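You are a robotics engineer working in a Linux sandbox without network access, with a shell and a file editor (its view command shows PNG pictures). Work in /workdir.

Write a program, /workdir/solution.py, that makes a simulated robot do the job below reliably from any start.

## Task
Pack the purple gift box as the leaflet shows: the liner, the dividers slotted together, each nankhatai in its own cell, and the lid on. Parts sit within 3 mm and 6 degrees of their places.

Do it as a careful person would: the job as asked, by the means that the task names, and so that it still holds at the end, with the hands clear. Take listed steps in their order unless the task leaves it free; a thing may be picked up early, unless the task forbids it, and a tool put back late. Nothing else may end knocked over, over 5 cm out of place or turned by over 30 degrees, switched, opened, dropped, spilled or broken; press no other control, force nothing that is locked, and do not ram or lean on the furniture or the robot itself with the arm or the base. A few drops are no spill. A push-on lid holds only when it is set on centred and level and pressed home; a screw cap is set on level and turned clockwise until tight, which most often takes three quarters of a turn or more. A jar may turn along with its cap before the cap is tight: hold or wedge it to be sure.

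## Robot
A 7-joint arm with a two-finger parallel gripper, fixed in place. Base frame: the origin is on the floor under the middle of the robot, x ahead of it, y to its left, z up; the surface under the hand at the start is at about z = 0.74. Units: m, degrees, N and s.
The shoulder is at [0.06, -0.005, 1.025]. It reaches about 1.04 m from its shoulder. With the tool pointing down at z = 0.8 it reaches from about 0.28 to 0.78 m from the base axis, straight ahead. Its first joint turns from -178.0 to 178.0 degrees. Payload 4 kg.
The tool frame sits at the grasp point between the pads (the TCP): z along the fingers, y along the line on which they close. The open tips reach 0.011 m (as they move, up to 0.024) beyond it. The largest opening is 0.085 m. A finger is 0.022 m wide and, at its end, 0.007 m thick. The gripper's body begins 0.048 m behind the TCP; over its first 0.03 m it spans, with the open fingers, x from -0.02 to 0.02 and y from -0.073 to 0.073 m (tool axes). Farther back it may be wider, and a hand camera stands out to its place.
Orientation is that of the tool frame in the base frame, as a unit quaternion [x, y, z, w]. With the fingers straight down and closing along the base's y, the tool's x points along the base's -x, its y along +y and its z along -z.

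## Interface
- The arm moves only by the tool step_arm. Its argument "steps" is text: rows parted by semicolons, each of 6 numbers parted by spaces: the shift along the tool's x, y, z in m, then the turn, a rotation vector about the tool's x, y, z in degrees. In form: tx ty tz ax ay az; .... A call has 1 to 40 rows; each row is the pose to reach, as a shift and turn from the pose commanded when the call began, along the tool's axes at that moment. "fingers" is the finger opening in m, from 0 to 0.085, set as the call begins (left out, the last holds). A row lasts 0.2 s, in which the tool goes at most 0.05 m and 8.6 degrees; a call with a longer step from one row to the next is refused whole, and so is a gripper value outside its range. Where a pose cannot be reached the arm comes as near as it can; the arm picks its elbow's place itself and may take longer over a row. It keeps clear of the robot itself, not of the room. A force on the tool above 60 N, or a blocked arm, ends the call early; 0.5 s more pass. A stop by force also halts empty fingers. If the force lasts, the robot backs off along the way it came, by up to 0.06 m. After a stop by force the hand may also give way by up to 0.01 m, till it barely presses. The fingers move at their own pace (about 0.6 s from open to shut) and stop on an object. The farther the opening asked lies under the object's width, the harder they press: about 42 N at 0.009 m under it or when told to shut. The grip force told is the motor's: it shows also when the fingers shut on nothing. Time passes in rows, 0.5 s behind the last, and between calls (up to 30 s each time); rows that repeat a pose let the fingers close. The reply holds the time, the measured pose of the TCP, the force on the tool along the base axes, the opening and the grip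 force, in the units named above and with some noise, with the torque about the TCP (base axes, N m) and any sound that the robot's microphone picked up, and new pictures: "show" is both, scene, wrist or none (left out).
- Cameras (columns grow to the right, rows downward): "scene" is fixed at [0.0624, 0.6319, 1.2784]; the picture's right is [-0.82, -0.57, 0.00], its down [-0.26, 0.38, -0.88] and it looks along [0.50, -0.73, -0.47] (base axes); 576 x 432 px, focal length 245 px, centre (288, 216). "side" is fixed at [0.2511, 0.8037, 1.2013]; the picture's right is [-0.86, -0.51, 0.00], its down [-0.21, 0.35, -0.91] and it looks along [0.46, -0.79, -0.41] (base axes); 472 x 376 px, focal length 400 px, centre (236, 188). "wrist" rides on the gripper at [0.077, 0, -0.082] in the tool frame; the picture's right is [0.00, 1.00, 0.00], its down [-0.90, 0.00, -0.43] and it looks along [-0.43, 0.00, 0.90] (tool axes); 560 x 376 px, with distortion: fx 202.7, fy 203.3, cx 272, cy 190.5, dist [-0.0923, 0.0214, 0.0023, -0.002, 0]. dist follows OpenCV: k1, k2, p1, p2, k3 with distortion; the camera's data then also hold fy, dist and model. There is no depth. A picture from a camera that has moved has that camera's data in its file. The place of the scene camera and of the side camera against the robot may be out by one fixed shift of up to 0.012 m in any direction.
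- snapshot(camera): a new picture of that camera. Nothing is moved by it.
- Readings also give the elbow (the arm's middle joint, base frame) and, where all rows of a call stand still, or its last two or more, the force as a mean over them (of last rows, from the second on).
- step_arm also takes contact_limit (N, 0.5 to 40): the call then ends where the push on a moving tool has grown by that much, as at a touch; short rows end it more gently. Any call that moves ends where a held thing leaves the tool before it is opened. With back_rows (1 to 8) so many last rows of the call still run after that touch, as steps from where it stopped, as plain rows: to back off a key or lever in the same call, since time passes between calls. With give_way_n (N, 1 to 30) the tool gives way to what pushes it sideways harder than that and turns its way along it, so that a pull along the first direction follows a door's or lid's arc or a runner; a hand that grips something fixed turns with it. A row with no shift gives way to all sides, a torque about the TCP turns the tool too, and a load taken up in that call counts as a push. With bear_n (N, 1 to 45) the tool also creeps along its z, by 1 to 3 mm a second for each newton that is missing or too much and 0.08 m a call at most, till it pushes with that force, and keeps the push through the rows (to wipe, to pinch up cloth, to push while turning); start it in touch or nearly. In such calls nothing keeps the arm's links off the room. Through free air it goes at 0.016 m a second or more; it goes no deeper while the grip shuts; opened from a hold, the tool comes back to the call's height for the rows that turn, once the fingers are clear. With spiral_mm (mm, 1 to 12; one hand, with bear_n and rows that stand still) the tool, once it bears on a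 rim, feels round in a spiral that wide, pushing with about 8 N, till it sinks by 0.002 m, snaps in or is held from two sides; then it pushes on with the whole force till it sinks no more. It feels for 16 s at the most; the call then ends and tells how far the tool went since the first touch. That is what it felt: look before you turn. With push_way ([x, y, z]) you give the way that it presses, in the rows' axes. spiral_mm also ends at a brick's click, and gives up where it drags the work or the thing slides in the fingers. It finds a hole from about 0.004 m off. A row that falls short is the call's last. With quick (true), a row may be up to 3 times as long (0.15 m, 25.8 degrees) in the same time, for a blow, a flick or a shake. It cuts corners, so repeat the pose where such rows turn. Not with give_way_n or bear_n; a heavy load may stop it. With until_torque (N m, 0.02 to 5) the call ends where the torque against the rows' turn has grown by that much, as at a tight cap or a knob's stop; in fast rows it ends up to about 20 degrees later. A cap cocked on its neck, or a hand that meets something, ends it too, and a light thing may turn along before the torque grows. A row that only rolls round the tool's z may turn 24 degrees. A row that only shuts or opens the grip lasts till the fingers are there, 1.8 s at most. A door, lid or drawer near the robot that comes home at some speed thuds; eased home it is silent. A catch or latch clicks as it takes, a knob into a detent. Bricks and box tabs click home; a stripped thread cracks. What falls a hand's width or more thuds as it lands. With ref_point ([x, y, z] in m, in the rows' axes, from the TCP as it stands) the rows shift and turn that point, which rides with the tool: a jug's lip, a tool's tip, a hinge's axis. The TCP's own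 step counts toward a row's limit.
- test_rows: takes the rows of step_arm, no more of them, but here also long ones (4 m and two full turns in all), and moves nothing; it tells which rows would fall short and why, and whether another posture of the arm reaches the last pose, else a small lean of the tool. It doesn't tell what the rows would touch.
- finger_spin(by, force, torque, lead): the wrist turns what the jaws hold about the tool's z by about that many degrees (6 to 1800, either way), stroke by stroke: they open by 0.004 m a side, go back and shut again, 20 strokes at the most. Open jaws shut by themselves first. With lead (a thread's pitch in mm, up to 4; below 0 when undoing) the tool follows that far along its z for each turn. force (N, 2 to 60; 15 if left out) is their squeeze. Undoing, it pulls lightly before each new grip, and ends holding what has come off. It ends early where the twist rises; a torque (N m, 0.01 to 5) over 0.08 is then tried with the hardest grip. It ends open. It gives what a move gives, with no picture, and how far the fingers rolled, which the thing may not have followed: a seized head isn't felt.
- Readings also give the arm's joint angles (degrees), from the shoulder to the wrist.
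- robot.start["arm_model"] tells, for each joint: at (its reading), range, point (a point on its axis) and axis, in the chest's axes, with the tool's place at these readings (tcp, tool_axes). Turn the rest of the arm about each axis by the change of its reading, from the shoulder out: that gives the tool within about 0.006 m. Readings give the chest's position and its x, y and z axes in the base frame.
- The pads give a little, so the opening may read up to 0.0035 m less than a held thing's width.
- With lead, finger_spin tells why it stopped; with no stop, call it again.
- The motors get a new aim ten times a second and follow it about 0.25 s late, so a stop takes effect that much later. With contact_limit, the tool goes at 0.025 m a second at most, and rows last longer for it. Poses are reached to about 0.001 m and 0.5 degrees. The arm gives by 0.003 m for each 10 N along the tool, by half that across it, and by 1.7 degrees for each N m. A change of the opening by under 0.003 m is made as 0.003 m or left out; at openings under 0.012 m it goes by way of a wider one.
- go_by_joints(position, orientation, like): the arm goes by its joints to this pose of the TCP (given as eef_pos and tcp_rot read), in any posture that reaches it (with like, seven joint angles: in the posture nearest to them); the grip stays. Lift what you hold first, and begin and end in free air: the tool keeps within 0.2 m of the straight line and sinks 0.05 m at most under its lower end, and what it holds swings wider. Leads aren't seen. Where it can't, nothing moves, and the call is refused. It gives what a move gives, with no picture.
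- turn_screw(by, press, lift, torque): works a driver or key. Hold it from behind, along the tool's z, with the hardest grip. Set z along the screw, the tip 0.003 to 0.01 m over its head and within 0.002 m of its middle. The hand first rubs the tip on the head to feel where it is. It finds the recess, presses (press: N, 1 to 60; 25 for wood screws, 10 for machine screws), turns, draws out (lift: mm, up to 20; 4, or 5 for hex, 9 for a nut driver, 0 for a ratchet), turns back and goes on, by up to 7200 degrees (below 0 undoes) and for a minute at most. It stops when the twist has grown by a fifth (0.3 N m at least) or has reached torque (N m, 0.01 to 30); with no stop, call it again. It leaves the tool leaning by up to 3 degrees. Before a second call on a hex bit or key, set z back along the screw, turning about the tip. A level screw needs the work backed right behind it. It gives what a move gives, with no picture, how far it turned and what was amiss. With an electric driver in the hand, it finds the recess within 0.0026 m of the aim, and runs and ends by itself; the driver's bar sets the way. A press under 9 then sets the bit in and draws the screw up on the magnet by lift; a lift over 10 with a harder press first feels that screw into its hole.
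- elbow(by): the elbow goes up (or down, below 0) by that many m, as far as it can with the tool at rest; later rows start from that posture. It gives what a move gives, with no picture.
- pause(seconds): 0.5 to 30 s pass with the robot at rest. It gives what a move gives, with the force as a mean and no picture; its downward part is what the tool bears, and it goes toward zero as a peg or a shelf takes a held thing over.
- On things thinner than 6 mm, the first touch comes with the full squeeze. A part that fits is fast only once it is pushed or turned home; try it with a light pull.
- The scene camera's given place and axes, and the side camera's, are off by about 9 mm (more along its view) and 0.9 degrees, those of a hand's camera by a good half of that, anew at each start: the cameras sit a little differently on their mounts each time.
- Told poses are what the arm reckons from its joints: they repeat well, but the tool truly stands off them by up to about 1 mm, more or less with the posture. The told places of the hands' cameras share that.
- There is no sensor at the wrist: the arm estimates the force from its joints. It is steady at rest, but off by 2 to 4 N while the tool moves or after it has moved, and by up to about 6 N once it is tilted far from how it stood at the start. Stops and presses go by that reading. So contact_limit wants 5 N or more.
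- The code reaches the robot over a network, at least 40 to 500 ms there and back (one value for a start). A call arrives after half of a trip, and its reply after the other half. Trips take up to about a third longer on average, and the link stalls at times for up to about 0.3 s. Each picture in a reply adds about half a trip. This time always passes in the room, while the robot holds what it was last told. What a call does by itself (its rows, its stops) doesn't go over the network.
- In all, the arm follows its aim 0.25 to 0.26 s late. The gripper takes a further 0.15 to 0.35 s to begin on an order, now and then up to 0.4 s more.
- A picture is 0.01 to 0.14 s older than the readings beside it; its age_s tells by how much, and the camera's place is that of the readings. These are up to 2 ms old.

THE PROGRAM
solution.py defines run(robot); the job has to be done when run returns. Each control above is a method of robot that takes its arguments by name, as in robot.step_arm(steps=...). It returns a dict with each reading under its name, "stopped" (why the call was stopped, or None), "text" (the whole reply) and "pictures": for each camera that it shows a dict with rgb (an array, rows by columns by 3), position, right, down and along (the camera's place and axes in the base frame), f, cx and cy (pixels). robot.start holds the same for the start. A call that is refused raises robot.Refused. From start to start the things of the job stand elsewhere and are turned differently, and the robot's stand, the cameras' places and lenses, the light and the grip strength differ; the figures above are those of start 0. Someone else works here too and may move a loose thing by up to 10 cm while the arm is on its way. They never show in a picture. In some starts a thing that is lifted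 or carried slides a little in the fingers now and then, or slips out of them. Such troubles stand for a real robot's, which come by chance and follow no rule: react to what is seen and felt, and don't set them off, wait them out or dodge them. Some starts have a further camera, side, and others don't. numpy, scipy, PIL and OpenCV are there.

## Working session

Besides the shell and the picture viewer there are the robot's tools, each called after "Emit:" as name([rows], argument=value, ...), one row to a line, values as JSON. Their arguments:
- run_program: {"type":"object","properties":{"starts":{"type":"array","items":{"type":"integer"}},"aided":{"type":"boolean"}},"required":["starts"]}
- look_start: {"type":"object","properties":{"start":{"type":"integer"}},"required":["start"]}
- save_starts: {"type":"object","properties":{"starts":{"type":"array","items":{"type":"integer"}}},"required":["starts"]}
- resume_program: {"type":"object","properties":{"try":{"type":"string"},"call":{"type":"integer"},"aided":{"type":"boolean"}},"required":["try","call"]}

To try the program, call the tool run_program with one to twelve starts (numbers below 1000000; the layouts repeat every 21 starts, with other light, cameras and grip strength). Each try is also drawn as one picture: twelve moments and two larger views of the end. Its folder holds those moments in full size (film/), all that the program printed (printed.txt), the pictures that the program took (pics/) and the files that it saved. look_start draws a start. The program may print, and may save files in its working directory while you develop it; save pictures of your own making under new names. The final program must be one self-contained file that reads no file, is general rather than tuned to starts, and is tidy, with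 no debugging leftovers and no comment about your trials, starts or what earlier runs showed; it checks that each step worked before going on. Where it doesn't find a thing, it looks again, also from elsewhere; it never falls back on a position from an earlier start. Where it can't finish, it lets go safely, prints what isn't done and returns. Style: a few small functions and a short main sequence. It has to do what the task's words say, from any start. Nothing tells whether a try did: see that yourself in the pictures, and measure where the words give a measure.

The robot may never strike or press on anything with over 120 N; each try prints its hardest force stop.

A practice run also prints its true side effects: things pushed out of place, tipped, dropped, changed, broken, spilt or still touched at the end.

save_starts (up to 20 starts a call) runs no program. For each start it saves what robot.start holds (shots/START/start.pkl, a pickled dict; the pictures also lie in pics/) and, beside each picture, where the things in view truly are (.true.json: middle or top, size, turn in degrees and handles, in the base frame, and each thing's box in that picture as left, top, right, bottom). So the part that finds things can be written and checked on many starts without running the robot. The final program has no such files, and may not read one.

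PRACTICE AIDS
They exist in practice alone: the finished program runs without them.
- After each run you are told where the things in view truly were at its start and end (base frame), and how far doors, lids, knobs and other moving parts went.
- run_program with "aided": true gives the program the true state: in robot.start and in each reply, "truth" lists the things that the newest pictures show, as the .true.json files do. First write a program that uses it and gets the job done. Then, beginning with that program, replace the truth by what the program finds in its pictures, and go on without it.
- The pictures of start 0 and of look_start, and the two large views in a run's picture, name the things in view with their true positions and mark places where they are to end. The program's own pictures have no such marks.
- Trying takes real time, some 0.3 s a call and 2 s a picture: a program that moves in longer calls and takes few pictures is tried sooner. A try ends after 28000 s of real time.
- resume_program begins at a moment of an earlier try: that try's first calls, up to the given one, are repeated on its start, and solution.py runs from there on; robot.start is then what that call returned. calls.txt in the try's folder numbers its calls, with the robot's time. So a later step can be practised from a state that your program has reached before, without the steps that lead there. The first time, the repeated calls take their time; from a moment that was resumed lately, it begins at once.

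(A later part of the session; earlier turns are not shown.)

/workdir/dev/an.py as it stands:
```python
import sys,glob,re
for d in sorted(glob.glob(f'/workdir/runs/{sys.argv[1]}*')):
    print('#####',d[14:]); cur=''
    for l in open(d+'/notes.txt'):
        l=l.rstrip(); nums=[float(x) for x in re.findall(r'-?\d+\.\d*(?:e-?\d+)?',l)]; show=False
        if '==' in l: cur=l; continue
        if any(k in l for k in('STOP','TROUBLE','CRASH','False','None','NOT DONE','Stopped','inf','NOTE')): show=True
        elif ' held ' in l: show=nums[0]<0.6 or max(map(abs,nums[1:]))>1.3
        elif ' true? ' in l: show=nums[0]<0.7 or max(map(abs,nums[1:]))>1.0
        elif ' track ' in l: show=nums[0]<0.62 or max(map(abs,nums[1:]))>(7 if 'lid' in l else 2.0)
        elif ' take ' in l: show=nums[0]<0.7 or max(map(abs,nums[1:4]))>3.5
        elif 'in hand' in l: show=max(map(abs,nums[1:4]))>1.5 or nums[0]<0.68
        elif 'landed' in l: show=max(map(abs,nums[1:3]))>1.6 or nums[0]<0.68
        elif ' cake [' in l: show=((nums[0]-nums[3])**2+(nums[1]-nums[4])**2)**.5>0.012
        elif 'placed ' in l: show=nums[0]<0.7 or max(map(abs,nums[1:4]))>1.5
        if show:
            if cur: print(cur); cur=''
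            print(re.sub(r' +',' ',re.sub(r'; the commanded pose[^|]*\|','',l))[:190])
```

Emit:
run_program(starts=[147,148,149,150,151,152,153,154,155,156,157,158])

```text
start 147: the program ran to its end; ended at 604 s after 312 calls; force stops 0; side effects: none; picture: runs/033_start147/film.png
truly, at the start (base frame, m): gift box middle [0.728, -0.001, 0.748], turned -85.0 degrees; gold liner middle [0.55, -0.29, 0.752], turned -87.0 degrees; long divider middle [0.608, -0.007, 0.755], turned -90.0 degrees; long divider middle [0.582, -0.007, 0.755], turned -90.0 degrees; short divider middle [0.556, -0.007, 0.755], turned -90.0 degrees; short divider middle [0.53, -0.006, 0.755], turned -90.0 degrees; short divider middle [0.504, -0.006, 0.755], turned -90.0 degrees; pistachio nankhatai middle [0.98, 0.367, 0.754], turned 56.0 degrees; pistachio nankhatai middle [0.677, 0.327, 0.758], turned 120.0 degrees; pistachio nankhatai middle [0.761, 0.335, 0.758], turned -176.0 degrees; pistachio nankhatai middle [0.639, 0.432, 0.754], turned -171.0 degrees; rose nankhatai middle [0.584, 0.26, 0.758], turned -90.0 degrees; rose nankhatai middle [0.652, 0.26, 0.758], turned -90.0 degrees; rose nankhatai middle [0.728, 0.173, 0.758], turned -35.0 degrees; rose nankhatai middle [0.889, 0.313, 0.754], turned -59.0 degrees; cocoa nankhatai middle [0.58, 0.334, 0.758], turned 20.0 degrees
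truly, at the end (base frame, m): gift box middle [0.728, 0.0, 0.748], turned -86.0 degrees; gold liner middle [0.728, 0.001, 0.756], turned -86.0 degrees; long divider middle [0.754, 0.002, 0.753], turned 94.0 degrees; long divider middle [0.702, -0.002, 0.753], turned -86.0 degrees; short divider middle [0.729, 0.0, 0.753], turned 4.0 degrees; short divider middle [0.732, -0.051, 0.753], turned -176.0 degrees; short divider middle [0.724, 0.052, 0.753], turned -176.0 degrees; pistachio nankhatai middle [0.775, 0.084, 0.758], turned 83.0 degrees; pistachio nankhatai middle [0.683, -0.082, 0.758], turned 82.0 degrees; pistachio nankhatai middle [0.785, -0.073, 0.758], turned 117.0 degrees; pistachio nankhatai middle [0.67, 0.073, 0.758], turned 150.0 degrees; rose nankhatai middle [0.734, -0.077, 0.758], turned -129.0 degrees; rose nankhatai middle [0.722, 0.079, 0.758], turned -110.0 degrees; rose nankhatai middle [0.782, -0.021, 0.758], turned -47.0 degrees; rose nankhatai middle [0.674, 0.023, 0.758], turned -29.0 degrees; cocoa nankhatai middle [0.726, 0.026, 0.758], turned -53.0 degrees

start 148: the program ran to its end; ended at 753 s after 302 calls; force stops 0; side effects: none; picture: runs/033_start148/film.png
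truly, at the start (base frame, m): gift box middle [0.742, -0.01, 0.748], turned -81.0 degrees; gold liner middle [0.576, -0.283, 0.752], turned -89.0 degrees; long divider middle [0.606, 0.002, 0.755], turned -90.0 degrees; long divider middle [0.58, 0.002, 0.755], turned -90.0 degrees; short divider middle [0.554, 0.002, 0.755], turned -90.0 degrees; short divider middle [0.528, 0.002, 0.755], turned -90.0 degrees; short divider middle [0.502, 0.002, 0.755], turned -90.0 degrees; pistachio nankhatai middle [0.588, 0.302, 0.758], turned 26.0 degrees; pistachio nankhatai middle [0.652, 0.33, 0.758], turned -90.0 degrees; pistachio nankhatai middle [0.635, 0.454, 0.754], turned -15.0 degrees; pistachio nankhatai middle [0.783, 0.317, 0.758], turned 29.0 degrees; rose nankhatai middle [0.488, 0.28, 0.754], turned 90.0 degrees; rose nankhatai middle [0.652, 0.26, 0.758], turned -90.0 degrees; rose nankhatai middle [0.756, 0.245, 0.758], turned -3.0 degrees; rose nankhatai middle [0.562, 0.402, 0.754], turned 148.0 degrees; cocoa nankhatai middle [0.509, 0.189, 0.754], turned 163.0 degrees
truly, at the end (base frame, m): gift box middle [0.743, -0.01, 0.748], turned -81.0 degrees; gold liner middle [0.744, -0.01, 0.756], turned -81.0 degrees; long divider middle [0.769, -0.006, 0.753], turned 99.0 degrees; long divider middle [0.718, -0.014, 0.753], turned 99.0 degrees; short divider middle [0.743, -0.01, 0.753], turned -171.0 degrees; short divider middle [0.752, -0.061, 0.753], turned -171.0 degrees; short divider middle [0.736, 0.041, 0.753], turned -171.0 degrees; pistachio nankhatai middle [0.704, -0.096, 0.758], turned -12.0 degrees; pistachio nankhatai middle [0.681, 0.058, 0.758], turned -113.0 degrees; pistachio nankhatai middle [0.807, -0.079, 0.758], turned -92.0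 degrees; pistachio nankhatai middle [0.783, 0.074, 0.758], turned 60.0 degrees; rose nankhatai middle [0.689, 0.008, 0.758], turned 64.0 degrees; rose nankhatai middle [0.732, 0.066, 0.758], turned -105.0 degrees; rose nankhatai middle [0.799, -0.029, 0.758], turned -44.0 degrees; rose nankhatai middle [0.755, -0.087, 0.758], turned 101.0 degrees; cocoa nankhatai middle [0.696, -0.045, 0.758], turned 151.0 degrees

start 149: the program ran to its end; ended at 624 s after 285 calls; force stops 0; side effects: none; picture: runs/033_start149/film.png
truly, at the start (base frame, m): gift box middle [0.634, 0.21, 0.748], turned -47.0 degrees; gold liner middle [0.724, -0.12, 0.752], turned -41.0 degrees; long divider middle [0.517, 0.126, 0.755], turned -46.0 degrees; long divider middle [0.498, 0.108, 0.755], turned -46.0 degrees; short divider middle [0.479, 0.09, 0.755], turned -46.0 degrees; short divider middle [0.461, 0.072, 0.755], turned -46.0 degrees; short divider middle [0.442, 0.053, 0.755], turned -46.0 degrees; pistachio nankhatai middle [0.243, 0.466, 0.754], turned -84.0 degrees; pistachio nankhatai middle [0.499, 0.525, 0.754], turned -54.0 degrees; pistachio nankhatai middle [0.28, 0.311, 0.758], turned 81.0 degrees; pistachio nankhatai middle [0.546, 0.369, 0.758], turned -10.0 degrees; rose nankhatai middle [0.335, 0.279, 0.758], turned -45.0 degrees; rose nankhatai middle [0.383, 0.327, 0.758], turned -45.0 degrees; rose nankhatai middle [0.473, 0.415, 0.758], turned -170.0 degrees; rose nankhatai middle [0.356, 0.397, 0.758], turned 3.0 degrees; cocoa nankhatai middle [0.26, 0.21, 0.754], turned -155.0 degrees
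truly, at the end (base frame, m): gift box middle [0.634, 0.21, 0.748], turned -48.0 degrees; gold liner middle [0.635, 0.211, 0.756], turned -48.0 degrees; long divider middle [0.654, 0.228, 0.753], turned -48.0 degrees; long divider middle [0.615, 0.193, 0.753], turned -48.0 degrees; short divider middle [0.635, 0.211, 0.753], turned 42.0 degrees; short divider middle [0.67, 0.172, 0.753], turned 42.0 degrees; short divider middle [0.599, 0.249, 0.753], turned 42.0 degrees; pistachio nankhatai middle [0.543, 0.233, 0.758], turned -124.0 degrees; pistachio nankhatai middle [0.62, 0.303, 0.758], turned -74.0 degrees; pistachio nankhatai middle [0.648, 0.118, 0.758], turned 78.0 degrees; pistachio nankhatai middle [0.725, 0.188, 0.758], turned -36.0 degrees; rose nankhatai middle [0.579, 0.194, 0.758], turned -49.0 degrees; rose nankhatai middle [0.686, 0.153, 0.758], turned -138.0 degrees; rose nankhatai middle [0.69, 0.226, 0.758], turned -171.0 degrees; rose nankhatai middle [0.581, 0.269, 0.758], turned -84.0 degrees; cocoa nankhatai middle [0.613, 0.156, 0.758], turned -159.0 degrees

start 150: the program ran to its end; ended at 567 s after 293 calls; force stops 0; side effects: none; picture: runs/033_start150/film.png
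truly, at the start (base frame, m): gift box middle [0.745, -0.102, 0.748], turned -89.0 degrees; gold liner middle [0.579, -0.353, 0.752], turned -86.0 degrees; long divider middle [0.603, -0.113, 0.755], turned -92.0 degrees; long divider middle [0.577, -0.112, 0.755], turned -92.0 degrees; short divider middle [0.551, -0.112, 0.755], turned -92.0 degrees; short divider middle [0.525, -0.111, 0.755], turned -92.0 degrees; short divider middle [0.499, -0.11, 0.755], turned -92.0 degrees; pistachio nankhatai middle [0.492, 0.069, 0.754], turned -171.0 degrees; pistachio nankhatai middle [0.672, 0.222, 0.758], turned -177.0 degrees; pistachio nankhatai middle [0.58, 0.339, 0.754], turned -95.0 degrees; pistachio nankhatai middle [0.976, 0.25, 0.754], turned -68.0 degrees; rose nankhatai middle [0.674, 0.379, 0.754], turned -37.0 degrees; rose nankhatai middle [0.652, 0.16, 0.758], turned -90.0 degrees; rose nankhatai middle [0.72, 0.099, 0.758], turned -74.0 degrees; rose nankhatai middle [0.788, 0.16, 0.758], turned -90.0 degrees; cocoa nankhatai middle [0.501, 0.136, 0.754], turned 177.0 degrees
truly, at the end (base frame, m): gift box middle [0.746, -0.102, 0.748], turned -89.0 degrees; gold liner middle [0.746, -0.103, 0.756], turned -89.0 degrees; long divider middle [0.772, -0.102, 0.753], turned -89.0 degrees; long divider middle [0.72, -0.102, 0.753], turned -89.0 degrees; short divider middle [0.746, -0.102, 0.753], turned 1.0 degrees; short divider middle [0.747, -0.154, 0.753], turned 1.0 degrees; short divider middle [0.745, -0.05, 0.753], turned 1.0 degrees; pistachio nankhatai middle [0.695, -0.182, 0.758], turned 159.0 degrees; pistachio nankhatai middle [0.799, -0.18, 0.758], turned 135.0 degrees; pistachio nankhatai middle [0.694, -0.025, 0.758], turned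 -126.0 degrees; pistachio nankhatai middle [0.797, -0.023, 0.758], turned -36.0 degrees; rose nankhatai middle [0.744, -0.025, 0.758], turned -69.0 degrees; rose nankhatai middle [0.693, -0.077, 0.758], turned -104.0 degrees; rose nankhatai middle [0.747, -0.18, 0.758], turned -96.0 degrees; rose nankhatai middle [0.798, -0.127, 0.758], turned -100.0 degrees; cocoa nankhatai middle [0.693, -0.13, 0.758], turned 163.0 degrees

start 151: the program ran to its end; ended at 710 s after 307 calls; force stops 0; side effects: none; picture: runs/033_start151/film.png
truly, at the start (base frame, m): gift box middle [0.647, -0.092, 0.748], turned -95.0 degrees; gold liner middle [0.455, -0.398, 0.752], turned -88.0 degrees; long divider middle [0.503, -0.093, 0.755], turned -89.0 degrees; long divider middle [0.477, -0.093, 0.755], turned -89.0 degrees; short divider middle [0.451, -0.093, 0.755], turned -89.0 degrees; short divider middle [0.425, -0.094, 0.755], turned -89.0 degrees; short divider middle [0.399, -0.094, 0.755], turned -89.0 degrees; pistachio nankhatai middle [0.388, 0.09, 0.754], turned -96.0 degrees; pistachio nankhatai middle [0.491, 0.192, 0.758], turned -67.0 degrees; pistachio nankhatai middle [0.474, 0.292, 0.754], turned -31.0 degrees; pistachio nankhatai middle [0.675, 0.237, 0.758], turned -76.0 degrees; rose nankhatai middle [0.415, 0.194, 0.754], turned 169.0 degrees; rose nankhatai middle [0.552, 0.16, 0.758], turned -90.0 degrees; rose nankhatai middle [0.54, 0.36, 0.754], turned 99.0 degrees; rose nankhatai middle [0.877, 0.29, 0.754], turned -49.0 degrees; cocoa nankhatai middle [0.48, 0.11, 0.758], turned -4.0 degrees
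truly, at the end (base frame, m): gift box middle [0.647, -0.092, 0.748], turned -95.0 degrees; gold liner middle [0.647, -0.092, 0.756], turned -96.0 degrees; long divider middle [0.673, -0.094, 0.753], turned -96.0 degrees; long divider middle [0.621, -0.089, 0.753], turned -96.0 degrees; short divider middle [0.647, -0.092, 0.753], turned -6.0 degrees; short divider middle [0.642, -0.143, 0.753], turned -6.0 degrees; short divider middle [0.652, -0.04, 0.753], turned -6.0 degrees; pistachio nankhatai middle [0.587, -0.164, 0.758], turned -132.0 degrees; pistachio nankhatai middle [0.603, -0.009, 0.758], turned -98.0 degrees; pistachio nankhatai middle [0.691, -0.174, 0.758], turned -89.0 degrees; pistachio nankhatai middle [0.707, -0.019, 0.758], turned -105.0 degrees; rose nankhatai middle [0.598, -0.061, 0.758], turned 135.0 degrees; rose nankhatai middle [0.639, -0.169, 0.758], turned -128.0 degrees; rose nankhatai middle [0.655, -0.014, 0.758], turned 54.0 degrees; rose nankhatai middle [0.696, -0.123, 0.758], turned -90.0 degrees; cocoa nankhatai middle [0.593, -0.113, 0.758], turned -25.0 degrees

start 152: the program ran to its end; ended at 715 s after 329 calls; force stops 0; side effects: none; picture: runs/033_start152/film.png
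truly, at the start (base frame, m): gift box middle [0.702, -0.114, 0.748], turned -86.0 degrees; gold liner middle [0.507, -0.356, 0.752], turned -86.0 degrees; long divider middle [0.556, -0.098, 0.755], turned -90.0 degrees; long divider middle [0.53, -0.098, 0.755], turned -90.0 degrees; short divider middle [0.504, -0.098, 0.755], turned -90.0 degrees; short divider middle [0.478, -0.098, 0.755], turned -90.0 degrees; short divider middle [0.452, -0.098, 0.755], turned -90.0 degrees; pistachio nankhatai middle [0.434, 0.166, 0.754], turned -154.0 degrees; pistachio nankhatai middle [0.606, 0.072, 0.758], turned 66.0 degrees; pistachio nankhatai middle [0.644, 0.227, 0.758], turned -114.0 degrees; pistachio nankhatai middle [0.748, 0.108, 0.758], turned 71.0 degrees; rose nankhatai middle [0.917, 0.191, 0.754], turned -18.0 degrees; rose nankhatai middle [0.602, 0.16, 0.758], turned -90.0 degrees; rose nankhatai middle [0.53, 0.222, 0.758], turned 71.0 degrees; rose nankhatai middle [0.436, 0.08, 0.754], turned 88.0 degrees; cocoa nankhatai middle [0.534, 0.09, 0.758], turned -90.0 degrees
truly, at the end (base frame, m): gift box middle [0.702, -0.113, 0.748], turned -86.0 degrees; gold liner middle [0.702, -0.113, 0.756], turned -86.0 degrees; long divider middle [0.728, -0.111, 0.753], turned -86.0 degrees; long divider middle [0.676, -0.115, 0.753], turned 94.0 degrees; short divider middle [0.701, -0.113, 0.753], turned 4.0 degrees; short divider middle [0.705, -0.165, 0.753], turned 4.0 degrees; short divider middle [0.698, -0.061, 0.753], turned 4.0 degrees; pistachio nankhatai middle [0.654, -0.194, 0.758], turned 171.0 degrees; pistachio nankhatai middle [0.644, -0.039, 0.758], turned 60.0 degrees; pistachio nankhatai middle [0.759, -0.187, 0.758], turned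 -161.0 degrees; pistachio nankhatai middle [0.747, -0.031, 0.758], turned 40.0 degrees; rose nankhatai middle [0.756, -0.135, 0.758], turned -1.0 degrees; rose nankhatai middle [0.695, -0.034, 0.758], turned -101.0 degrees; rose nankhatai middle [0.707, -0.19, 0.758], turned -41.0 degrees; rose nankhatai middle [0.648, -0.09, 0.758], turned 81.0 degrees; cocoa nankhatai middle [0.651, -0.142, 0.758], turned -97.0 degrees

start 153: the program ran to its end; ended at 609 s after 295 calls; force stops 0; side effects: none; picture: runs/033_start153/film.png
truly, at the start (base frame, m): gift box middle [0.689, -0.064, 0.748], turned -100.0 degrees; gold liner middle [0.52, -0.328, 0.752], turned -82.0 degrees; long divider middle [0.554, -0.031, 0.755], turned -89.0 degrees; long divider middle [0.528, -0.032, 0.755], turned -89.0 degrees; short divider middle [0.502, -0.032, 0.755], turned -89.0 degrees; short divider middle [0.476, -0.033, 0.755], turned -89.0 degrees; short divider middle [0.45, -0.033, 0.755], turned -89.0 degrees; pistachio nankhatai middle [0.596, 0.42, 0.754], turned 90.0 degrees; pistachio nankhatai middle [0.43, 0.189, 0.754], turned -116.0 degrees; pistachio nankhatai middle [0.635, 0.275, 0.758], turned 71.0 degrees; pistachio nankhatai middle [0.926, 0.267, 0.754], turned 113.0 degrees; rose nankhatai middle [0.52, 0.172, 0.758], turned 6.0 degrees; rose nankhatai middle [0.602, 0.21, 0.758], turned -90.0 degrees; rose nankhatai middle [0.67, 0.21, 0.758], turned -90.0 degrees; rose nankhatai middle [0.456, 0.323, 0.754], turned -133.0 degrees; cocoa nankhatai middle [0.74, 0.251, 0.758], turned 12.0 degrees
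truly, at the end (base frame, m): gift box middle [0.689, -0.064, 0.748], turned -100.0 degrees; gold liner middle [0.689, -0.064, 0.756], turned -100.0 degrees; long divider middle [0.715, -0.069, 0.753], turned 80.0 degrees; long divider middle [0.663, -0.06, 0.753], turned 80.0 degrees; short divider middle [0.689, -0.065, 0.753], turned -10.0 degrees; short divider middle [0.68, -0.116, 0.753], turned -10.0 degrees; short divider middle [0.697, -0.013, 0.753], turned -10.0 degrees; pistachio nankhatai middle [0.727, -0.15, 0.758], turned 43.0 degrees; pistachio nankhatai middle [0.624, -0.132, 0.758], turned -155.0 degrees; pistachio nankhatai middle [0.651, 0.021, 0.758], turned 50.0 degrees; pistachio nankhatai middle [0.753, 0.004, 0.758], turned 171.0 degrees; rose nankhatai middle [0.643, -0.03, 0.758], turned -24.0 degrees; rose nankhatai middle [0.703, 0.012, 0.758], turned -116.0 degrees; rose nankhatai middle [0.736, -0.099, 0.758], turned -118.0 degrees; rose nankhatai middle [0.676, -0.141, 0.758], turned 179.0 degrees; cocoa nankhatai middle [0.745, -0.048, 0.758], turned -20.0 degrees

start 154: the program ran to its end; ended at 671 s after 297 calls; force stops 0; side effects: none; picture: runs/033_start154/film.png
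truly, at the start (base frame, m): gift box middle [0.632, -0.064, 0.748], turned -92.0 degrees; gold liner middle [0.483, -0.337, 0.752], turned -94.0 degrees; long divider middle [0.509, -0.068, 0.755], turned -87.0 degrees; long divider middle [0.483, -0.07, 0.755], turned -87.0 degrees; short divider middle [0.457, -0.071, 0.755], turned -87.0 degrees; short divider middle [0.431, -0.072, 0.755], turned -87.0 degrees; short divider middle [0.405, -0.074, 0.755], turned -87.0 degrees; pistachio nankhatai middle [0.545, 0.369, 0.754], turned -90.0 degrees; pistachio nankhatai middle [0.614, 0.28, 0.758], turned -179.0 degrees; pistachio nankhatai middle [0.892, 0.351, 0.754], turned -147.0 degrees; pistachio nankhatai middle [0.564, 0.466, 0.754], turned -132.0 degrees; rose nankhatai middle [0.389, 0.285, 0.754], turned -50.0 degrees; rose nankhatai middle [0.552, 0.21, 0.758], turned -90.0 degrees; rose nankhatai middle [0.49, 0.219, 0.758], turned 177.0 degrees; rose nankhatai middle [0.679, 0.234, 0.758], turned 28.0 degrees; cocoa nankhatai middle [0.494, 0.147, 0.758], turned -96.0 degrees
truly, at the end (base frame, m): gift box middle [0.632, -0.063, 0.748], turned -93.0 degrees; gold liner middle [0.633, -0.063, 0.756], turned -93.0 degrees; long divider middle [0.659, -0.064, 0.753], turned -93.0 degrees; long divider middle [0.607, -0.061, 0.753], turned -93.0 degrees; short divider middle [0.632, -0.063, 0.753], turned -3.0 degrees; short divider middle [0.63, -0.114, 0.753], turned -3.0 degrees; short divider middle [0.635, -0.011, 0.753], turned -3.0 degrees; pistachio nankhatai middle [0.576, -0.138, 0.758], turned -142.0 degrees; pistachio nankhatai middle [0.583, 0.017, 0.758], turned 149.0 degrees; pistachio nankhatai middle [0.689, 0.012, 0.758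], turned -126.0 degrees; pistachio nankhatai middle [0.681, -0.144, 0.758], turned 169.0 degrees; rose nankhatai middle [0.582, -0.034, 0.758], turned -95.0 degrees; rose nankhatai middle [0.638, 0.014, 0.758], turned -42.0 degrees; rose nankhatai middle [0.628, -0.141, 0.758], turned 128.0 degrees; rose nankhatai middle [0.684, -0.091, 0.758], turned 6.0 degrees; cocoa nankhatai middle [0.579, -0.087, 0.758], turned -120.0 degrees

start 155: the program ran to its end; ended at 532 s after 279 calls; force stops 0; side effects: none; picture: runs/033_start155/film.png
truly, at the start (base frame, m): gift box middle [0.691, -0.154, 0.748], turned -83.0 degrees; gold liner middle [0.513, -0.448, 0.752], turned -87.0 degrees; long divider middle [0.552, -0.144, 0.755], turned -87.0 degrees; long divider middle [0.526, -0.145, 0.755], turned -87.0 degrees; short divider middle [0.501, -0.147, 0.755], turned -87.0 degrees; short divider middle [0.475, -0.148, 0.755], turned -87.0 degrees; short divider middle [0.449, -0.15, 0.755], turned -87.0 degrees; pistachio nankhatai middle [0.534, 0.18, 0.758], turned -90.0 degrees; pistachio nankhatai middle [0.618, 0.323, 0.754], turned 177.0 degrees; pistachio nankhatai middle [0.555, 0.032, 0.758], turned -40.0 degrees; pistachio nankhatai middle [0.738, 0.18, 0.758], turned -90.0 degrees; rose nankhatai middle [0.448, 0.012, 0.754], turned -72.0 degrees; rose nankhatai middle [0.602, 0.11, 0.758], turned -90.0 degrees; rose nankhatai middle [0.908, 0.255, 0.754], turned 3.0 degrees; rose nankhatai middle [0.669, 0.186, 0.758], turned 51.0 degrees; cocoa nankhatai middle [0.54, 0.29, 0.754], turned -19.0 degrees
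truly, at the end (base frame, m): gift box middle [0.691, -0.154, 0.748], turned -83.0 degrees; gold liner middle [0.691, -0.153, 0.756], turned -83.0 degrees; long divider middle [0.717, -0.15, 0.753], turned -83.0 degrees; long divider middle [0.665, -0.156, 0.753], turned -83.0 degrees; short divider middle [0.691, -0.153, 0.753], turned 7.0 degrees; short divider middle [0.697, -0.204, 0.753], turned 7.0 degrees; short divider middle [0.685, -0.101, 0.753], turned 7.0 degrees; pistachio nankhatai middle [0.629, -0.082, 0.758], turned -120.0 degrees; pistachio nankhatai middle [0.733, -0.07, 0.758], turned 138.0 degrees; pistachio nankhatai middle [0.648, -0.237, 0.758], turned -68.0 degrees; pistachio nankhatai middle [0.752, -0.225, 0.758], turned -126.0 degrees; rose nankhatai middle [0.636, -0.134, 0.758], turned -69.0 degrees; rose nankhatai middle [0.7, -0.231, 0.758], turned 176.0 degrees; rose nankhatai middle [0.745, -0.173, 0.758], turned -20.0 degrees; rose nankhatai middle [0.682, -0.076, 0.758], turned 26.0 degrees; cocoa nankhatai middle [0.694, -0.179, 0.758], turned -90.0 degrees

start 156: the program ran to its end; ended at 651 s after 291 calls; force stops 0; side effects: none; picture: runs/033_start156/film.png
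truly, at the start (base frame, m): gift box middle [0.621, 0.487, 0.748], turned 3.0 degrees; gold liner middle [0.869, 0.324, 0.752], turned 5.0 degrees; long divider middle [0.612, 0.353, 0.755], turned -5.0 degrees; long divider middle [0.61, 0.327, 0.755], turned -5.0 degrees; short divider middle [0.608, 0.301, 0.755], turned -5.0 degrees; short divider middle [0.606, 0.275, 0.755], turned -5.0 degrees; short divider middle [0.604, 0.249, 0.755], turned -5.0 degrees; pistachio nankhatai middle [0.245, 0.252, 0.754], turned -133.0 degrees; pistachio nankhatai middle [0.229, 0.673, 0.754], turned 73.0 degrees; pistachio nankhatai middle [0.312, 0.269, 0.754], turned -179.0 degrees; pistachio nankhatai middle [0.063, 0.417, 0.754], turned -168.0 degrees; rose nankhatai middle [0.34, 0.334, 0.758], turned 0.0 degrees; rose nankhatai middle [0.34, 0.402, 0.758], turned 0.0 degrees; rose nankhatai middle [0.41, 0.475, 0.758], turned 136.0 degrees; rose nankhatai middle [0.186, 0.427, 0.754], turned 94.0 degrees; cocoa nankhatai middle [0.26, 0.495, 0.758], turned 70.0 degrees
truly, at the end (base frame, m): gift box middle [0.621, 0.488, 0.748], turned 3.0 degrees; gold liner middle [0.621, 0.488, 0.756], turned 3.0 degrees; long divider middle [0.622, 0.462, 0.753], turned 3.0 degrees; long divider middle [0.619, 0.514, 0.753], turned 3.0 degrees; short divider middle [0.62, 0.488, 0.753], turned 94.0 degrees; short divider middle [0.569, 0.485, 0.753], turned 94.0 degrees; short divider middle [0.673, 0.492, 0.753], turned 94.0 degrees; pistachio nankhatai middle [0.54, 0.535, 0.758], turned -106.0 degrees; pistachio nankhatai middle [0.545, 0.432, 0.758], turned 44.0 degrees; pistachio nankhatai middle [0.695, 0.545, 0.758], turned 128.0 degrees; pistachio nankhatai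 middle [0.701, 0.441, 0.758], turned 133.0 degrees; rose nankhatai middle [0.644, 0.541, 0.758], turned 11.0 degrees; rose nankhatai middle [0.698, 0.493, 0.758], turned -54.0 degrees; rose nankhatai middle [0.598, 0.435, 0.758], turned 173.0 degrees; rose nankhatai middle [0.542, 0.483, 0.758], turned 23.0 degrees; cocoa nankhatai middle [0.647, 0.49, 0.758], turned 50.0 degrees

start 157: the program ran to its end; ended at 625 s after 282 calls; force stops 0; side effects: none; picture: runs/033_start157/film.png
truly, at the start (base frame, m): gift box middle [0.706, -0.083, 0.748], turned -89.0 degrees; gold liner middle [0.52, -0.361, 0.752], turned -90.0 degrees; long divider middle [0.553, -0.081, 0.755], turned -91.0 degrees; long divider middle [0.527, -0.081, 0.755], turned -91.0 degrees; short divider middle [0.501, -0.08, 0.755], turned -91.0 degrees; short divider middle [0.475, -0.08, 0.755], turned -91.0 degrees; short divider middle [0.449, -0.079, 0.755], turned -91.0 degrees; pistachio nankhatai middle [0.534, 0.23, 0.758], turned -90.0 degrees; pistachio nankhatai middle [0.602, 0.23, 0.758], turned -90.0 degrees; pistachio nankhatai middle [0.67, 0.23, 0.758], turned -90.0 degrees; pistachio nankhatai middle [0.738, 0.23, 0.758], turned -90.0 degrees; rose nankhatai middle [0.528, 0.122, 0.758], turned -102.0 degrees; rose nankhatai middle [0.602, 0.16, 0.758], turned -90.0 degrees; rose nankhatai middle [0.447, 0.265, 0.754], turned -133.0 degrees; rose nankhatai middle [0.737, 0.101, 0.758], turned -42.0 degrees; cocoa nankhatai middle [0.595, 0.395, 0.754], turned -98.0 degrees
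truly, at the end (base frame, m): gift box middle [0.706, -0.083, 0.748], turned -89.0 degrees; gold liner middle [0.707, -0.083, 0.756], turned -89.0 degrees; long divider middle [0.733, -0.082, 0.753], turned -89.0 degrees; long divider middle [0.68, -0.084, 0.753], turned -89.0 degrees; short divider middle [0.707, -0.083, 0.753], turned 1.0 degrees; short divider middle [0.708, -0.135, 0.753], turned 2.0 degrees; short divider middle [0.705, -0.031, 0.753], turned 1.0 degrees; pistachio nankhatai middle [0.656, -0.163, 0.758], turned -132.0 degrees; pistachio nankhatai middle [0.654, -0.007, 0.758], turned -113.0 degrees; pistachio nankhatai middle [0.76, -0.16, 0.758], turned -125.0 degrees; pistachio nankhatai middle [0.757, -0.004, 0.758], turned -107.0 degrees; rose nankhatai middle [0.708, -0.161, 0.758], turned -133.0 degrees; rose nankhatai middle [0.705, -0.005, 0.758], turned -104.0 degrees; rose nankhatai middle [0.654, -0.059, 0.758], turned -169.0 degrees; rose nankhatai middle [0.759, -0.107, 0.758], turned -52.0 degrees; cocoa nankhatai middle [0.706, -0.058, 0.758], turned -179.0 degrees

start 158: the program ran to its end; ended at 542 s after 282 calls; force stops 0; side effects: none; picture: runs/033_start158/film.png
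truly, at the start (base frame, m): gift box middle [0.744, -0.145, 0.748], turned -90.0 degrees; gold liner middle [0.573, -0.434, 0.752], turned -92.0 degrees; long divider middle [0.605, -0.158, 0.755], turned -82.0 degrees; long divider middle [0.579, -0.161, 0.755], turned -82.0 degrees; short divider middle [0.553, -0.165, 0.755], turned -82.0 degrees; short divider middle [0.527, -0.169, 0.755], turned -82.0 degrees; short divider middle [0.502, -0.172, 0.755], turned -82.0 degrees; pistachio nankhatai middle [0.643, 0.295, 0.754], turned -71.0 degrees; pistachio nankhatai middle [0.575, 0.042, 0.758], turned -175.0 degrees; pistachio nankhatai middle [0.981, 0.194, 0.754], turned 159.0 degrees; pistachio nankhatai middle [0.745, 0.182, 0.758], turned 93.0 degrees; rose nankhatai middle [0.492, 0.033, 0.754], turned -100.0 degrees; rose nankhatai middle [0.652, 0.11, 0.758], turned -90.0 degrees; rose nankhatai middle [0.72, 0.11, 0.758], turned -90.0 degrees; rose nankhatai middle [0.587, 0.134, 0.758], turned -79.0 degrees; cocoa nankhatai middle [0.49, 0.143, 0.754], turned 56.0 degrees
truly, at the end (base frame, m): gift box middle [0.744, -0.145, 0.748], turned -90.0 degrees; gold liner middle [0.744, -0.145, 0.756], turned -90.0 degrees; long divider middle [0.77, -0.144, 0.753], turned -90.0 degrees; long divider middle [0.718, -0.144, 0.753], turned -90.0 degrees; short divider middle [0.744, -0.144, 0.753], turned 0.0 degrees; short divider middle [0.744, -0.196, 0.753], turned 0.0 degrees; short divider middle [0.743, -0.092, 0.753], turned 0.0 degrees; pistachio nankhatai middle [0.692, -0.066, 0.758], turned -101.0 degrees; pistachio nankhatai middle [0.691, -0.221, 0.758], turned 164.0 degrees; pistachio nankhatai middle [0.796, -0.067, 0.758], turned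 -168.0 degrees; pistachio nankhatai middle [0.795, -0.222, 0.758], turned 34.0 degrees; rose nankhatai middle [0.691, -0.119, 0.758], turned -119.0 degrees; rose nankhatai middle [0.744, -0.067, 0.758], turned -101.0 degrees; rose nankhatai middle [0.796, -0.171, 0.758], turned -132.0 degrees; rose nankhatai middle [0.743, -0.223, 0.758], turned -160.0 degrees; cocoa nankhatai middle [0.691, -0.171, 0.758], turned 35.0 degrees
```

```bash
cd /workdir && python3 dev/an.py 033 | cut -c1-200
```

```text
##### 033_start147
[29] == long divider
[44] placed 0.50 [ 0.694 -0.488] 0.14 [ -5.579 37.677 226.953]
[44] == long divider
[61] placed 0.50 [-0.441 0.542] 0.05 [ -7.618 -15.623 226.681]
[123] == pistachio nankhatai in row 1, column 4
[125] again 0.33803672 False
[125] TROUBLE pistachio nankhatai in row 1, column 4: it is no longer where it was
[129] landed 0.28324792 False
[129] NOT DONE
[130] NOTE gone from [0.64 0.432 0.74 ]
[143] track liner 1.00 [-0.351 2.067 -0. ] -0.27 0.0
[143] landed 0.87397707 [-2.493 0.186 28. ]
[156] == pistachio nankhatai in row 3, column 4
[157] plan [inf]
[179] track liner 0.00 [0. 0. 0.] 0.00 0.0
[242] == cocoa nankhatai in row 1, column 2
[249] track liner 0.30 [-0.359 -0.181 0. ] -0.18 0.0
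[296] == lid
[297] track lid 1.00 [-9.606 -4.3 0. ] 0.03 0.0
[298] take lid 0.60 [-0.664 0.004 0. ] [ 0.77 -0.273 0.74 ] 89.98609884364433
##### 033_start148
[10] == liner
[12] take liner 0.59 [ 0.126 0.788 -0. ] [ 0.575 -0.283 0.74 ] 91.35168960208617
[17] track box 0.60 [-0.274 0.083 0. ] -0.15 0.0
[25] == long divider
[41] placed 0.50 [-0.752 -0.87 ] -0.04 [ 1.585 33.658 230.077]
[41] == long divider
[48] track liner 0.59 [0.156 0.282 0. ] 0.06 0.0
[60] placed 0.50 [-0.859 0.141] 0.00 [ 1.193 -18.863 230.828]
[91] == short divider
[108] TROUBLE short divider: it is not to be seen
[112] placed 0.10 [-3.9 -0.637] 7.38 [ 7.078 51.323 230.533]
[112] NOT DONE
[117] held 1.00 [ 0.017 -1.347 0. ] [ 0. -0. -0.096]
[139] == pistachio nankhatai in row 1, column 4
[146] track liner 0.56 [ 0.028 -0.108 0. ] -0.10 0.0
[179] == rose nankhatai in row 1, column 3
[186] track liner 0.60 [ 0.28 -0.028 0. ] -0.19 0.0
[233] == cocoa nankhatai in row 1, column 2
[240] track liner 0.60 [-0.278 -0.241 0. ] -0.10 0.0
##### 033_start149
[25] == long divider
[39] placed 0.50 [-1.062 -0.636] -0.10 [ 0.845 36.644 229.963]
[59] == short divider
[61] take short divider 0.50 [0.147 0.166 0. ] [0.479 0.089 0.745] 134.21458567022162
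[73] == short divider
[75] take short divider 0.50 [0.082 0.357 0. ] [0.46 0.071 0.745] 134.14115907734822
[130] == pistachio nankhatai in row 3, column 1
[137] track liner 0.50 [-0.438 -0.124 -0. ] -0.05 0.0
[158] == rose nankhatai in row 1, column 3
[165] track liner 0.60 [-0.552 -0.659 0. ] 0.04 0.0
[184] == rose nankhatai in row 2, column 4
[191] track liner 0.60 [-1.255 -0.045 0. ] -0.28 0.0
[210] == cocoa nankhatai in row 1, column 2
[217] track liner 0.40 [-0.424 -0.659 0. ] -0.22 0.0
[263] == lid
[264] track lid 0.97 [-7.496 -7.765 0. ] -0.11 0.0
[283] true? 1.00 [-0.776 -1.594 0.702] [-0.075 0.067 0.308]
##### 033_start150
[10] == liner
[17] held 1.00 [-0.282 0.16 -6.213] [ 0. -0. 0.175]
[107] == pistachio nankhatai in row 1, column 1
[112] STOP stopped in row 5: the held thing left the tool [-0.7, -0.3, 0.4] [-0.31 0.386 -0.155]
[112] TROUBLE pistachio nankhatai in row 1, column 1: it slipped out of the fingers
[116] landed 0.38678706 False
[116] NOT DONE
[123] track liner 0.60 [ 0.534 -0.527 0. ] -0.02 0.0
[155] == pistachio nankhatai in row 3, column 4
[162] track liner 0.00 [0. 0. 0.] 0.00 0.0
[183] == rose nankhatai in row 2, column 1
[190] track liner 0.58 [ 0.106 -0.106 0. ] -0.01 0.0
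[222] == cocoa nankhatai in row 1, column 2
[229] track liner 0.50 [-0.475 -0.378 0. ] -0.08 0.0
[275] == lid
[291] true? 1.00 [ 0.15 -1.058 0.62 ] [ 0.03 -0.11 -0.151]
##### 033_start151
[30] == long divider
[41] STOP stopped in row 10: the force on the tool changed by as much as was asked [-3.1, -1.1, 2.6] [ 0.578 -0.394 11.093]
[42] STOP stopped in row 4: the force on the tool changed by as much as was asked [-1.7, 0.5, 0.2] [ 0.378 -0.194 10.693]
[42] TROUBLE long divider: it does not go in
[50] placed 0.04 [6.752 0.362] -1.53 [ -1.295 30.318 233.679]
[50] NOT DONE
[132] == pistachio nankhatai in row 1, column 1
[139] track liner 0.60 [ 0.193 -0.272 0. ] -0.10 0.0
[158] == pistachio nankhatai in row 3, column 1
[165] track liner 0.50 [-0.079 -0.396 0. ] 0.10 0.0
[184] == rose nankhatai in row 1, column 3
[191] track liner 0.60 [-0.036 -0.166 0. ] -0.08 0.0
##### 033_start152
[44] == long divider
[50] STOP stopped in row 4: the held thing left the tool [-1.2, 0.8, -0.7] [0.236 0.242 0.243]
[50] TROUBLE long divider: it slipped out of the fingers
[54] placed 0.10 [ 6.607 -1.622] -0.15 [ -2.401 -21.713 235.068]
[54] NOT DONE
[86] TROUBLE long divider: it does not go in
[94] placed 0.11 [-6.628 -1.447] 1.08 [ -2.376 -21.373 234.829]
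[94] NOT DONE
[258] == cocoa nankhatai in row 1, column 2
[265] track liner 0.60 [-0.85 -0.315 0. ] -0.12 0.0
[311] == lid
[312] track lid 1.00 [ 0.132 -9.01 0. ] -0.07 0.0
[318] held 1.00 [0.426 0.032 0.316] [-0.15 0.065 -2.993]
[327] true? 1.00 [-0.349 -1.359 0.424] [-0.155 -0.016 -0.271]
##### 033_start153
[26] == long divider
[33] held 0.97 [ 0. 0.03 -2.235] [-0. -0. 0.193]
[42] placed 0.50 [ 0.372 -0.737] 0.07 [ -3.293 29.253 237.007]
[57] == short divider
[64] held 1.00 [ 0. 0.066 -1.333] [-0. -0. 0.162]
[73] == short divider
[75] take short divider 0.50 [-0.087 -0.424 0. ] [ 0.475 -0.033 0.746] 90.7413763429086
[88] == short divider
[90] take short divider 0.50 [ 0.133 -0.235 0. ] [ 0.449 -0.033 0.746] 90.81930401447444
[143] == pistachio nankhatai in row 3, column 4
[148] STOP stopped in row 5: the held thing left the tool [3.2, -2.0, 1.9] [-0.282 -0.238 0.308]
[148] TROUBLE pistachio nankhatai in row 3, column 4: it slipped out of the fingers
[153] landed 0.3611532 False
[153] NOT DONE
[160] track liner 0.00 [0. 0. 0.] 0.00 0.0
[183] == rose nankhatai in row 2, column 1
[190] track liner 0.60 [0.933 0.934 0. ] -0.05 0.0
[197] == rose nankhatai in row 2, column 4
[204] track liner 0.50 [ 0.301 -0.154 0. ] 0.00 0.0
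[276] == lid
[293] true? 1.00 [-0.129 -1.165 0.51 ] [-0.013 -0.009 0.237]
##### 033_start154
[10] == liner
[15] held 0.58 [-0.266 0.363 0. ] [-0. 0. -0.119]
[25] == long divider
[39] placed 0.50 [ 0.837 -0.692] -0.17 [ 1.012 35.018 232.008]
[39] == long divider
[50] STOP stopped in row 11: the force on the tool changed by as much as was asked [2.0, 1.0, 1.5] [ 0.823 -0.419 11.274]
[51] STOP stopped in row 4: the force on the tool changed by as much as was asked [-0.6, 1.2, 2.4] [-0.077 -0.919 7.674]
[51] TROUBLE long divider: it does not go in
[54] STOP stopped in row 5: the force on the tool changed by as much as was asked [0.2, 1.0, -0.5] [ 0.461 -0.186 7.8 ]
[60] placed 0.11 [ 7.279 -7.818] 3.18 [ 0.321 -18.095 231.821]
[60] NOT DONE
[77] placed 0.50 [ 0.494 -0.113] -0.09 [ -0.246 -17.244 232.025]
[160] == pistachio nankhatai in row 3, column 4
[167] track liner 0.00 [0. 0. 0.] 0.00 0.0
[174] == rose nankhatai in row 1, column 3
[181] track liner 0.60 [-0.308 0.231 0. ] -0.09 0.0
[187] == rose nankhatai in row 2, column 1
[188] NOTE gone from [0.514 0.218 0.744]
[188] cake [0.514 0.218 0.744] [0.494 0.216 0.744] ((0.7608318), (1.9731671e-16)) 0.9281247 [0.491 0.219 0.772]
[226] == cocoa nankhatai in row 1, column 2
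[233] track liner 0.60 [-0.286 -0.147 0. ] -0.20 0.0
[278] == lid
[283] held 0.59 [-0.794 -0.019 0. ] [ 0. -0. -0.035]
[295] true? 1.00 [-0.455 -1.086 0.73 ] [ 0.106 -0.011 0.417]
##### 033_start155
[72] == short divider
[79] held 1.00 [ 0. -0.194 -2.1 ] [ 0. 0. -0.204]
[86] == short divider
[88] take short divider 0.50 [-0.113 0.044 0. ] [ 0.447 -0.149 0.745] 93.195464042874
[209] == cocoa nankhatai in row 1, column 2
[216] track liner 0.60 [ 0.109 -0.644 0. ] 0.05 0.0
[261] == lid
[262] track lid 1.00 [-5.299 8.753 0. ] -0.27 0.0
[273] STOP stopped in row 10: the force on the tool changed by as much as was asked [-0.3, 0.1, 2.1] [ 0.687 -0.026 2.539]
[277] true? 1.00 [ 0.046 -1.037 0.198] [ 0.081 -0.175 -0.156]
##### 033_start156
[179] == rose nankhatai in row 2, column 1
[186] track liner 0.00 [ 0.307 -0.568 0. ] -0.14 0.0
[272] == lid
[279] track liner 0.60 [0.23 0.78 0. ] -0.21 0.0
##### 033_start157
[128] == pistachio nankhatai in row 3, column 1
[135] track liner 0.44 [0.386 0.234 0. ] 0.07 0.0
[167] == rose nankhatai in row 2, column 1
[174] track liner 0.56 [0.426 0.084 0. ] -0.01 0.0
[193] == rose nankhatai in row 3, column 2
[200] track liner 0.60 [-0.35 0.888 0. ] 0.08 0.0
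[206] == cocoa nankhatai in row 1, column 2
[213] track liner 0.57 [-0.199 -0.396 0. ] -0.05 0.0
[260] == lid
[262] take lid 0.69 [-0.096 -0.158 0. ] [ 0.719 -0.373 0.74 ] 89.86027742543172
##### 033_start158
[145] == pistachio nankhatai in row 3, column 4
[152] track liner 0.00 [0. 0. 0.] 0.00 0.0
[211] == cocoa nankhatai in row 1, column 2
[218] track liner 0.60 [ 0.142 -0.47 0. ] -0.04 0.0
[264] == lid
[265] track lid 1.00 [-8.611 2.055 0. ] 0.81 0.0
[280] true? 1.00 [-0.288 -1.049 0.415] [ 0.083 -0.051 -0.27 ]
```

```bash
cd /workdir && ls src dev && wc -l src/*.py && cat dev/build.sh
```

```text
dev:
an.py
ba0.py
build.sh
cal.pkl
col.py
e1.py
e10.py
e2.py
e3.py
e4.py
e5.py
e6.py
e7.py
e8.py
e9.py
ed.py
elb.py
inhand.py
land.py
lay.py
lib0.py
load.py
miss.py
mk.py
mont.py
moves.py
ov.py
rl.py
showlog.py
slides.py
slips.py
sn.py
t1.py
t10.py
t11.py
t12.py
t13.py
t14.py
t15.py
t16.py
t17.py
t18.py
t2.py
t3.py
t4.py
t5.py
t6.py
t7.py
t8.py
t9.py
t_rack.py
t_strip.py
tail.py
tr.py
zoom.py

src:
a_geom.py
b_view.py
c_edges.py
d_arm.py
e_bench.py
f_parts.py
f_strays.py
g_cakes.py
h_main.py
  142 src/a_geom.py
  163 src/b_view.py
  164 src/c_edges.py
  162 src/d_arm.py
  229 src/e_bench.py
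  243 src/f_parts.py
  239 src/f_strays.py
  271 src/g_cakes.py
   42 src/h_main.py
 1655 total
#!/bin/bash
# build.sh [experiment file]: development build of solution.py
cd /workdir; cat src/*.py $1 dev/tail.py > solution.py; python3 -m py_compile solution.py
```

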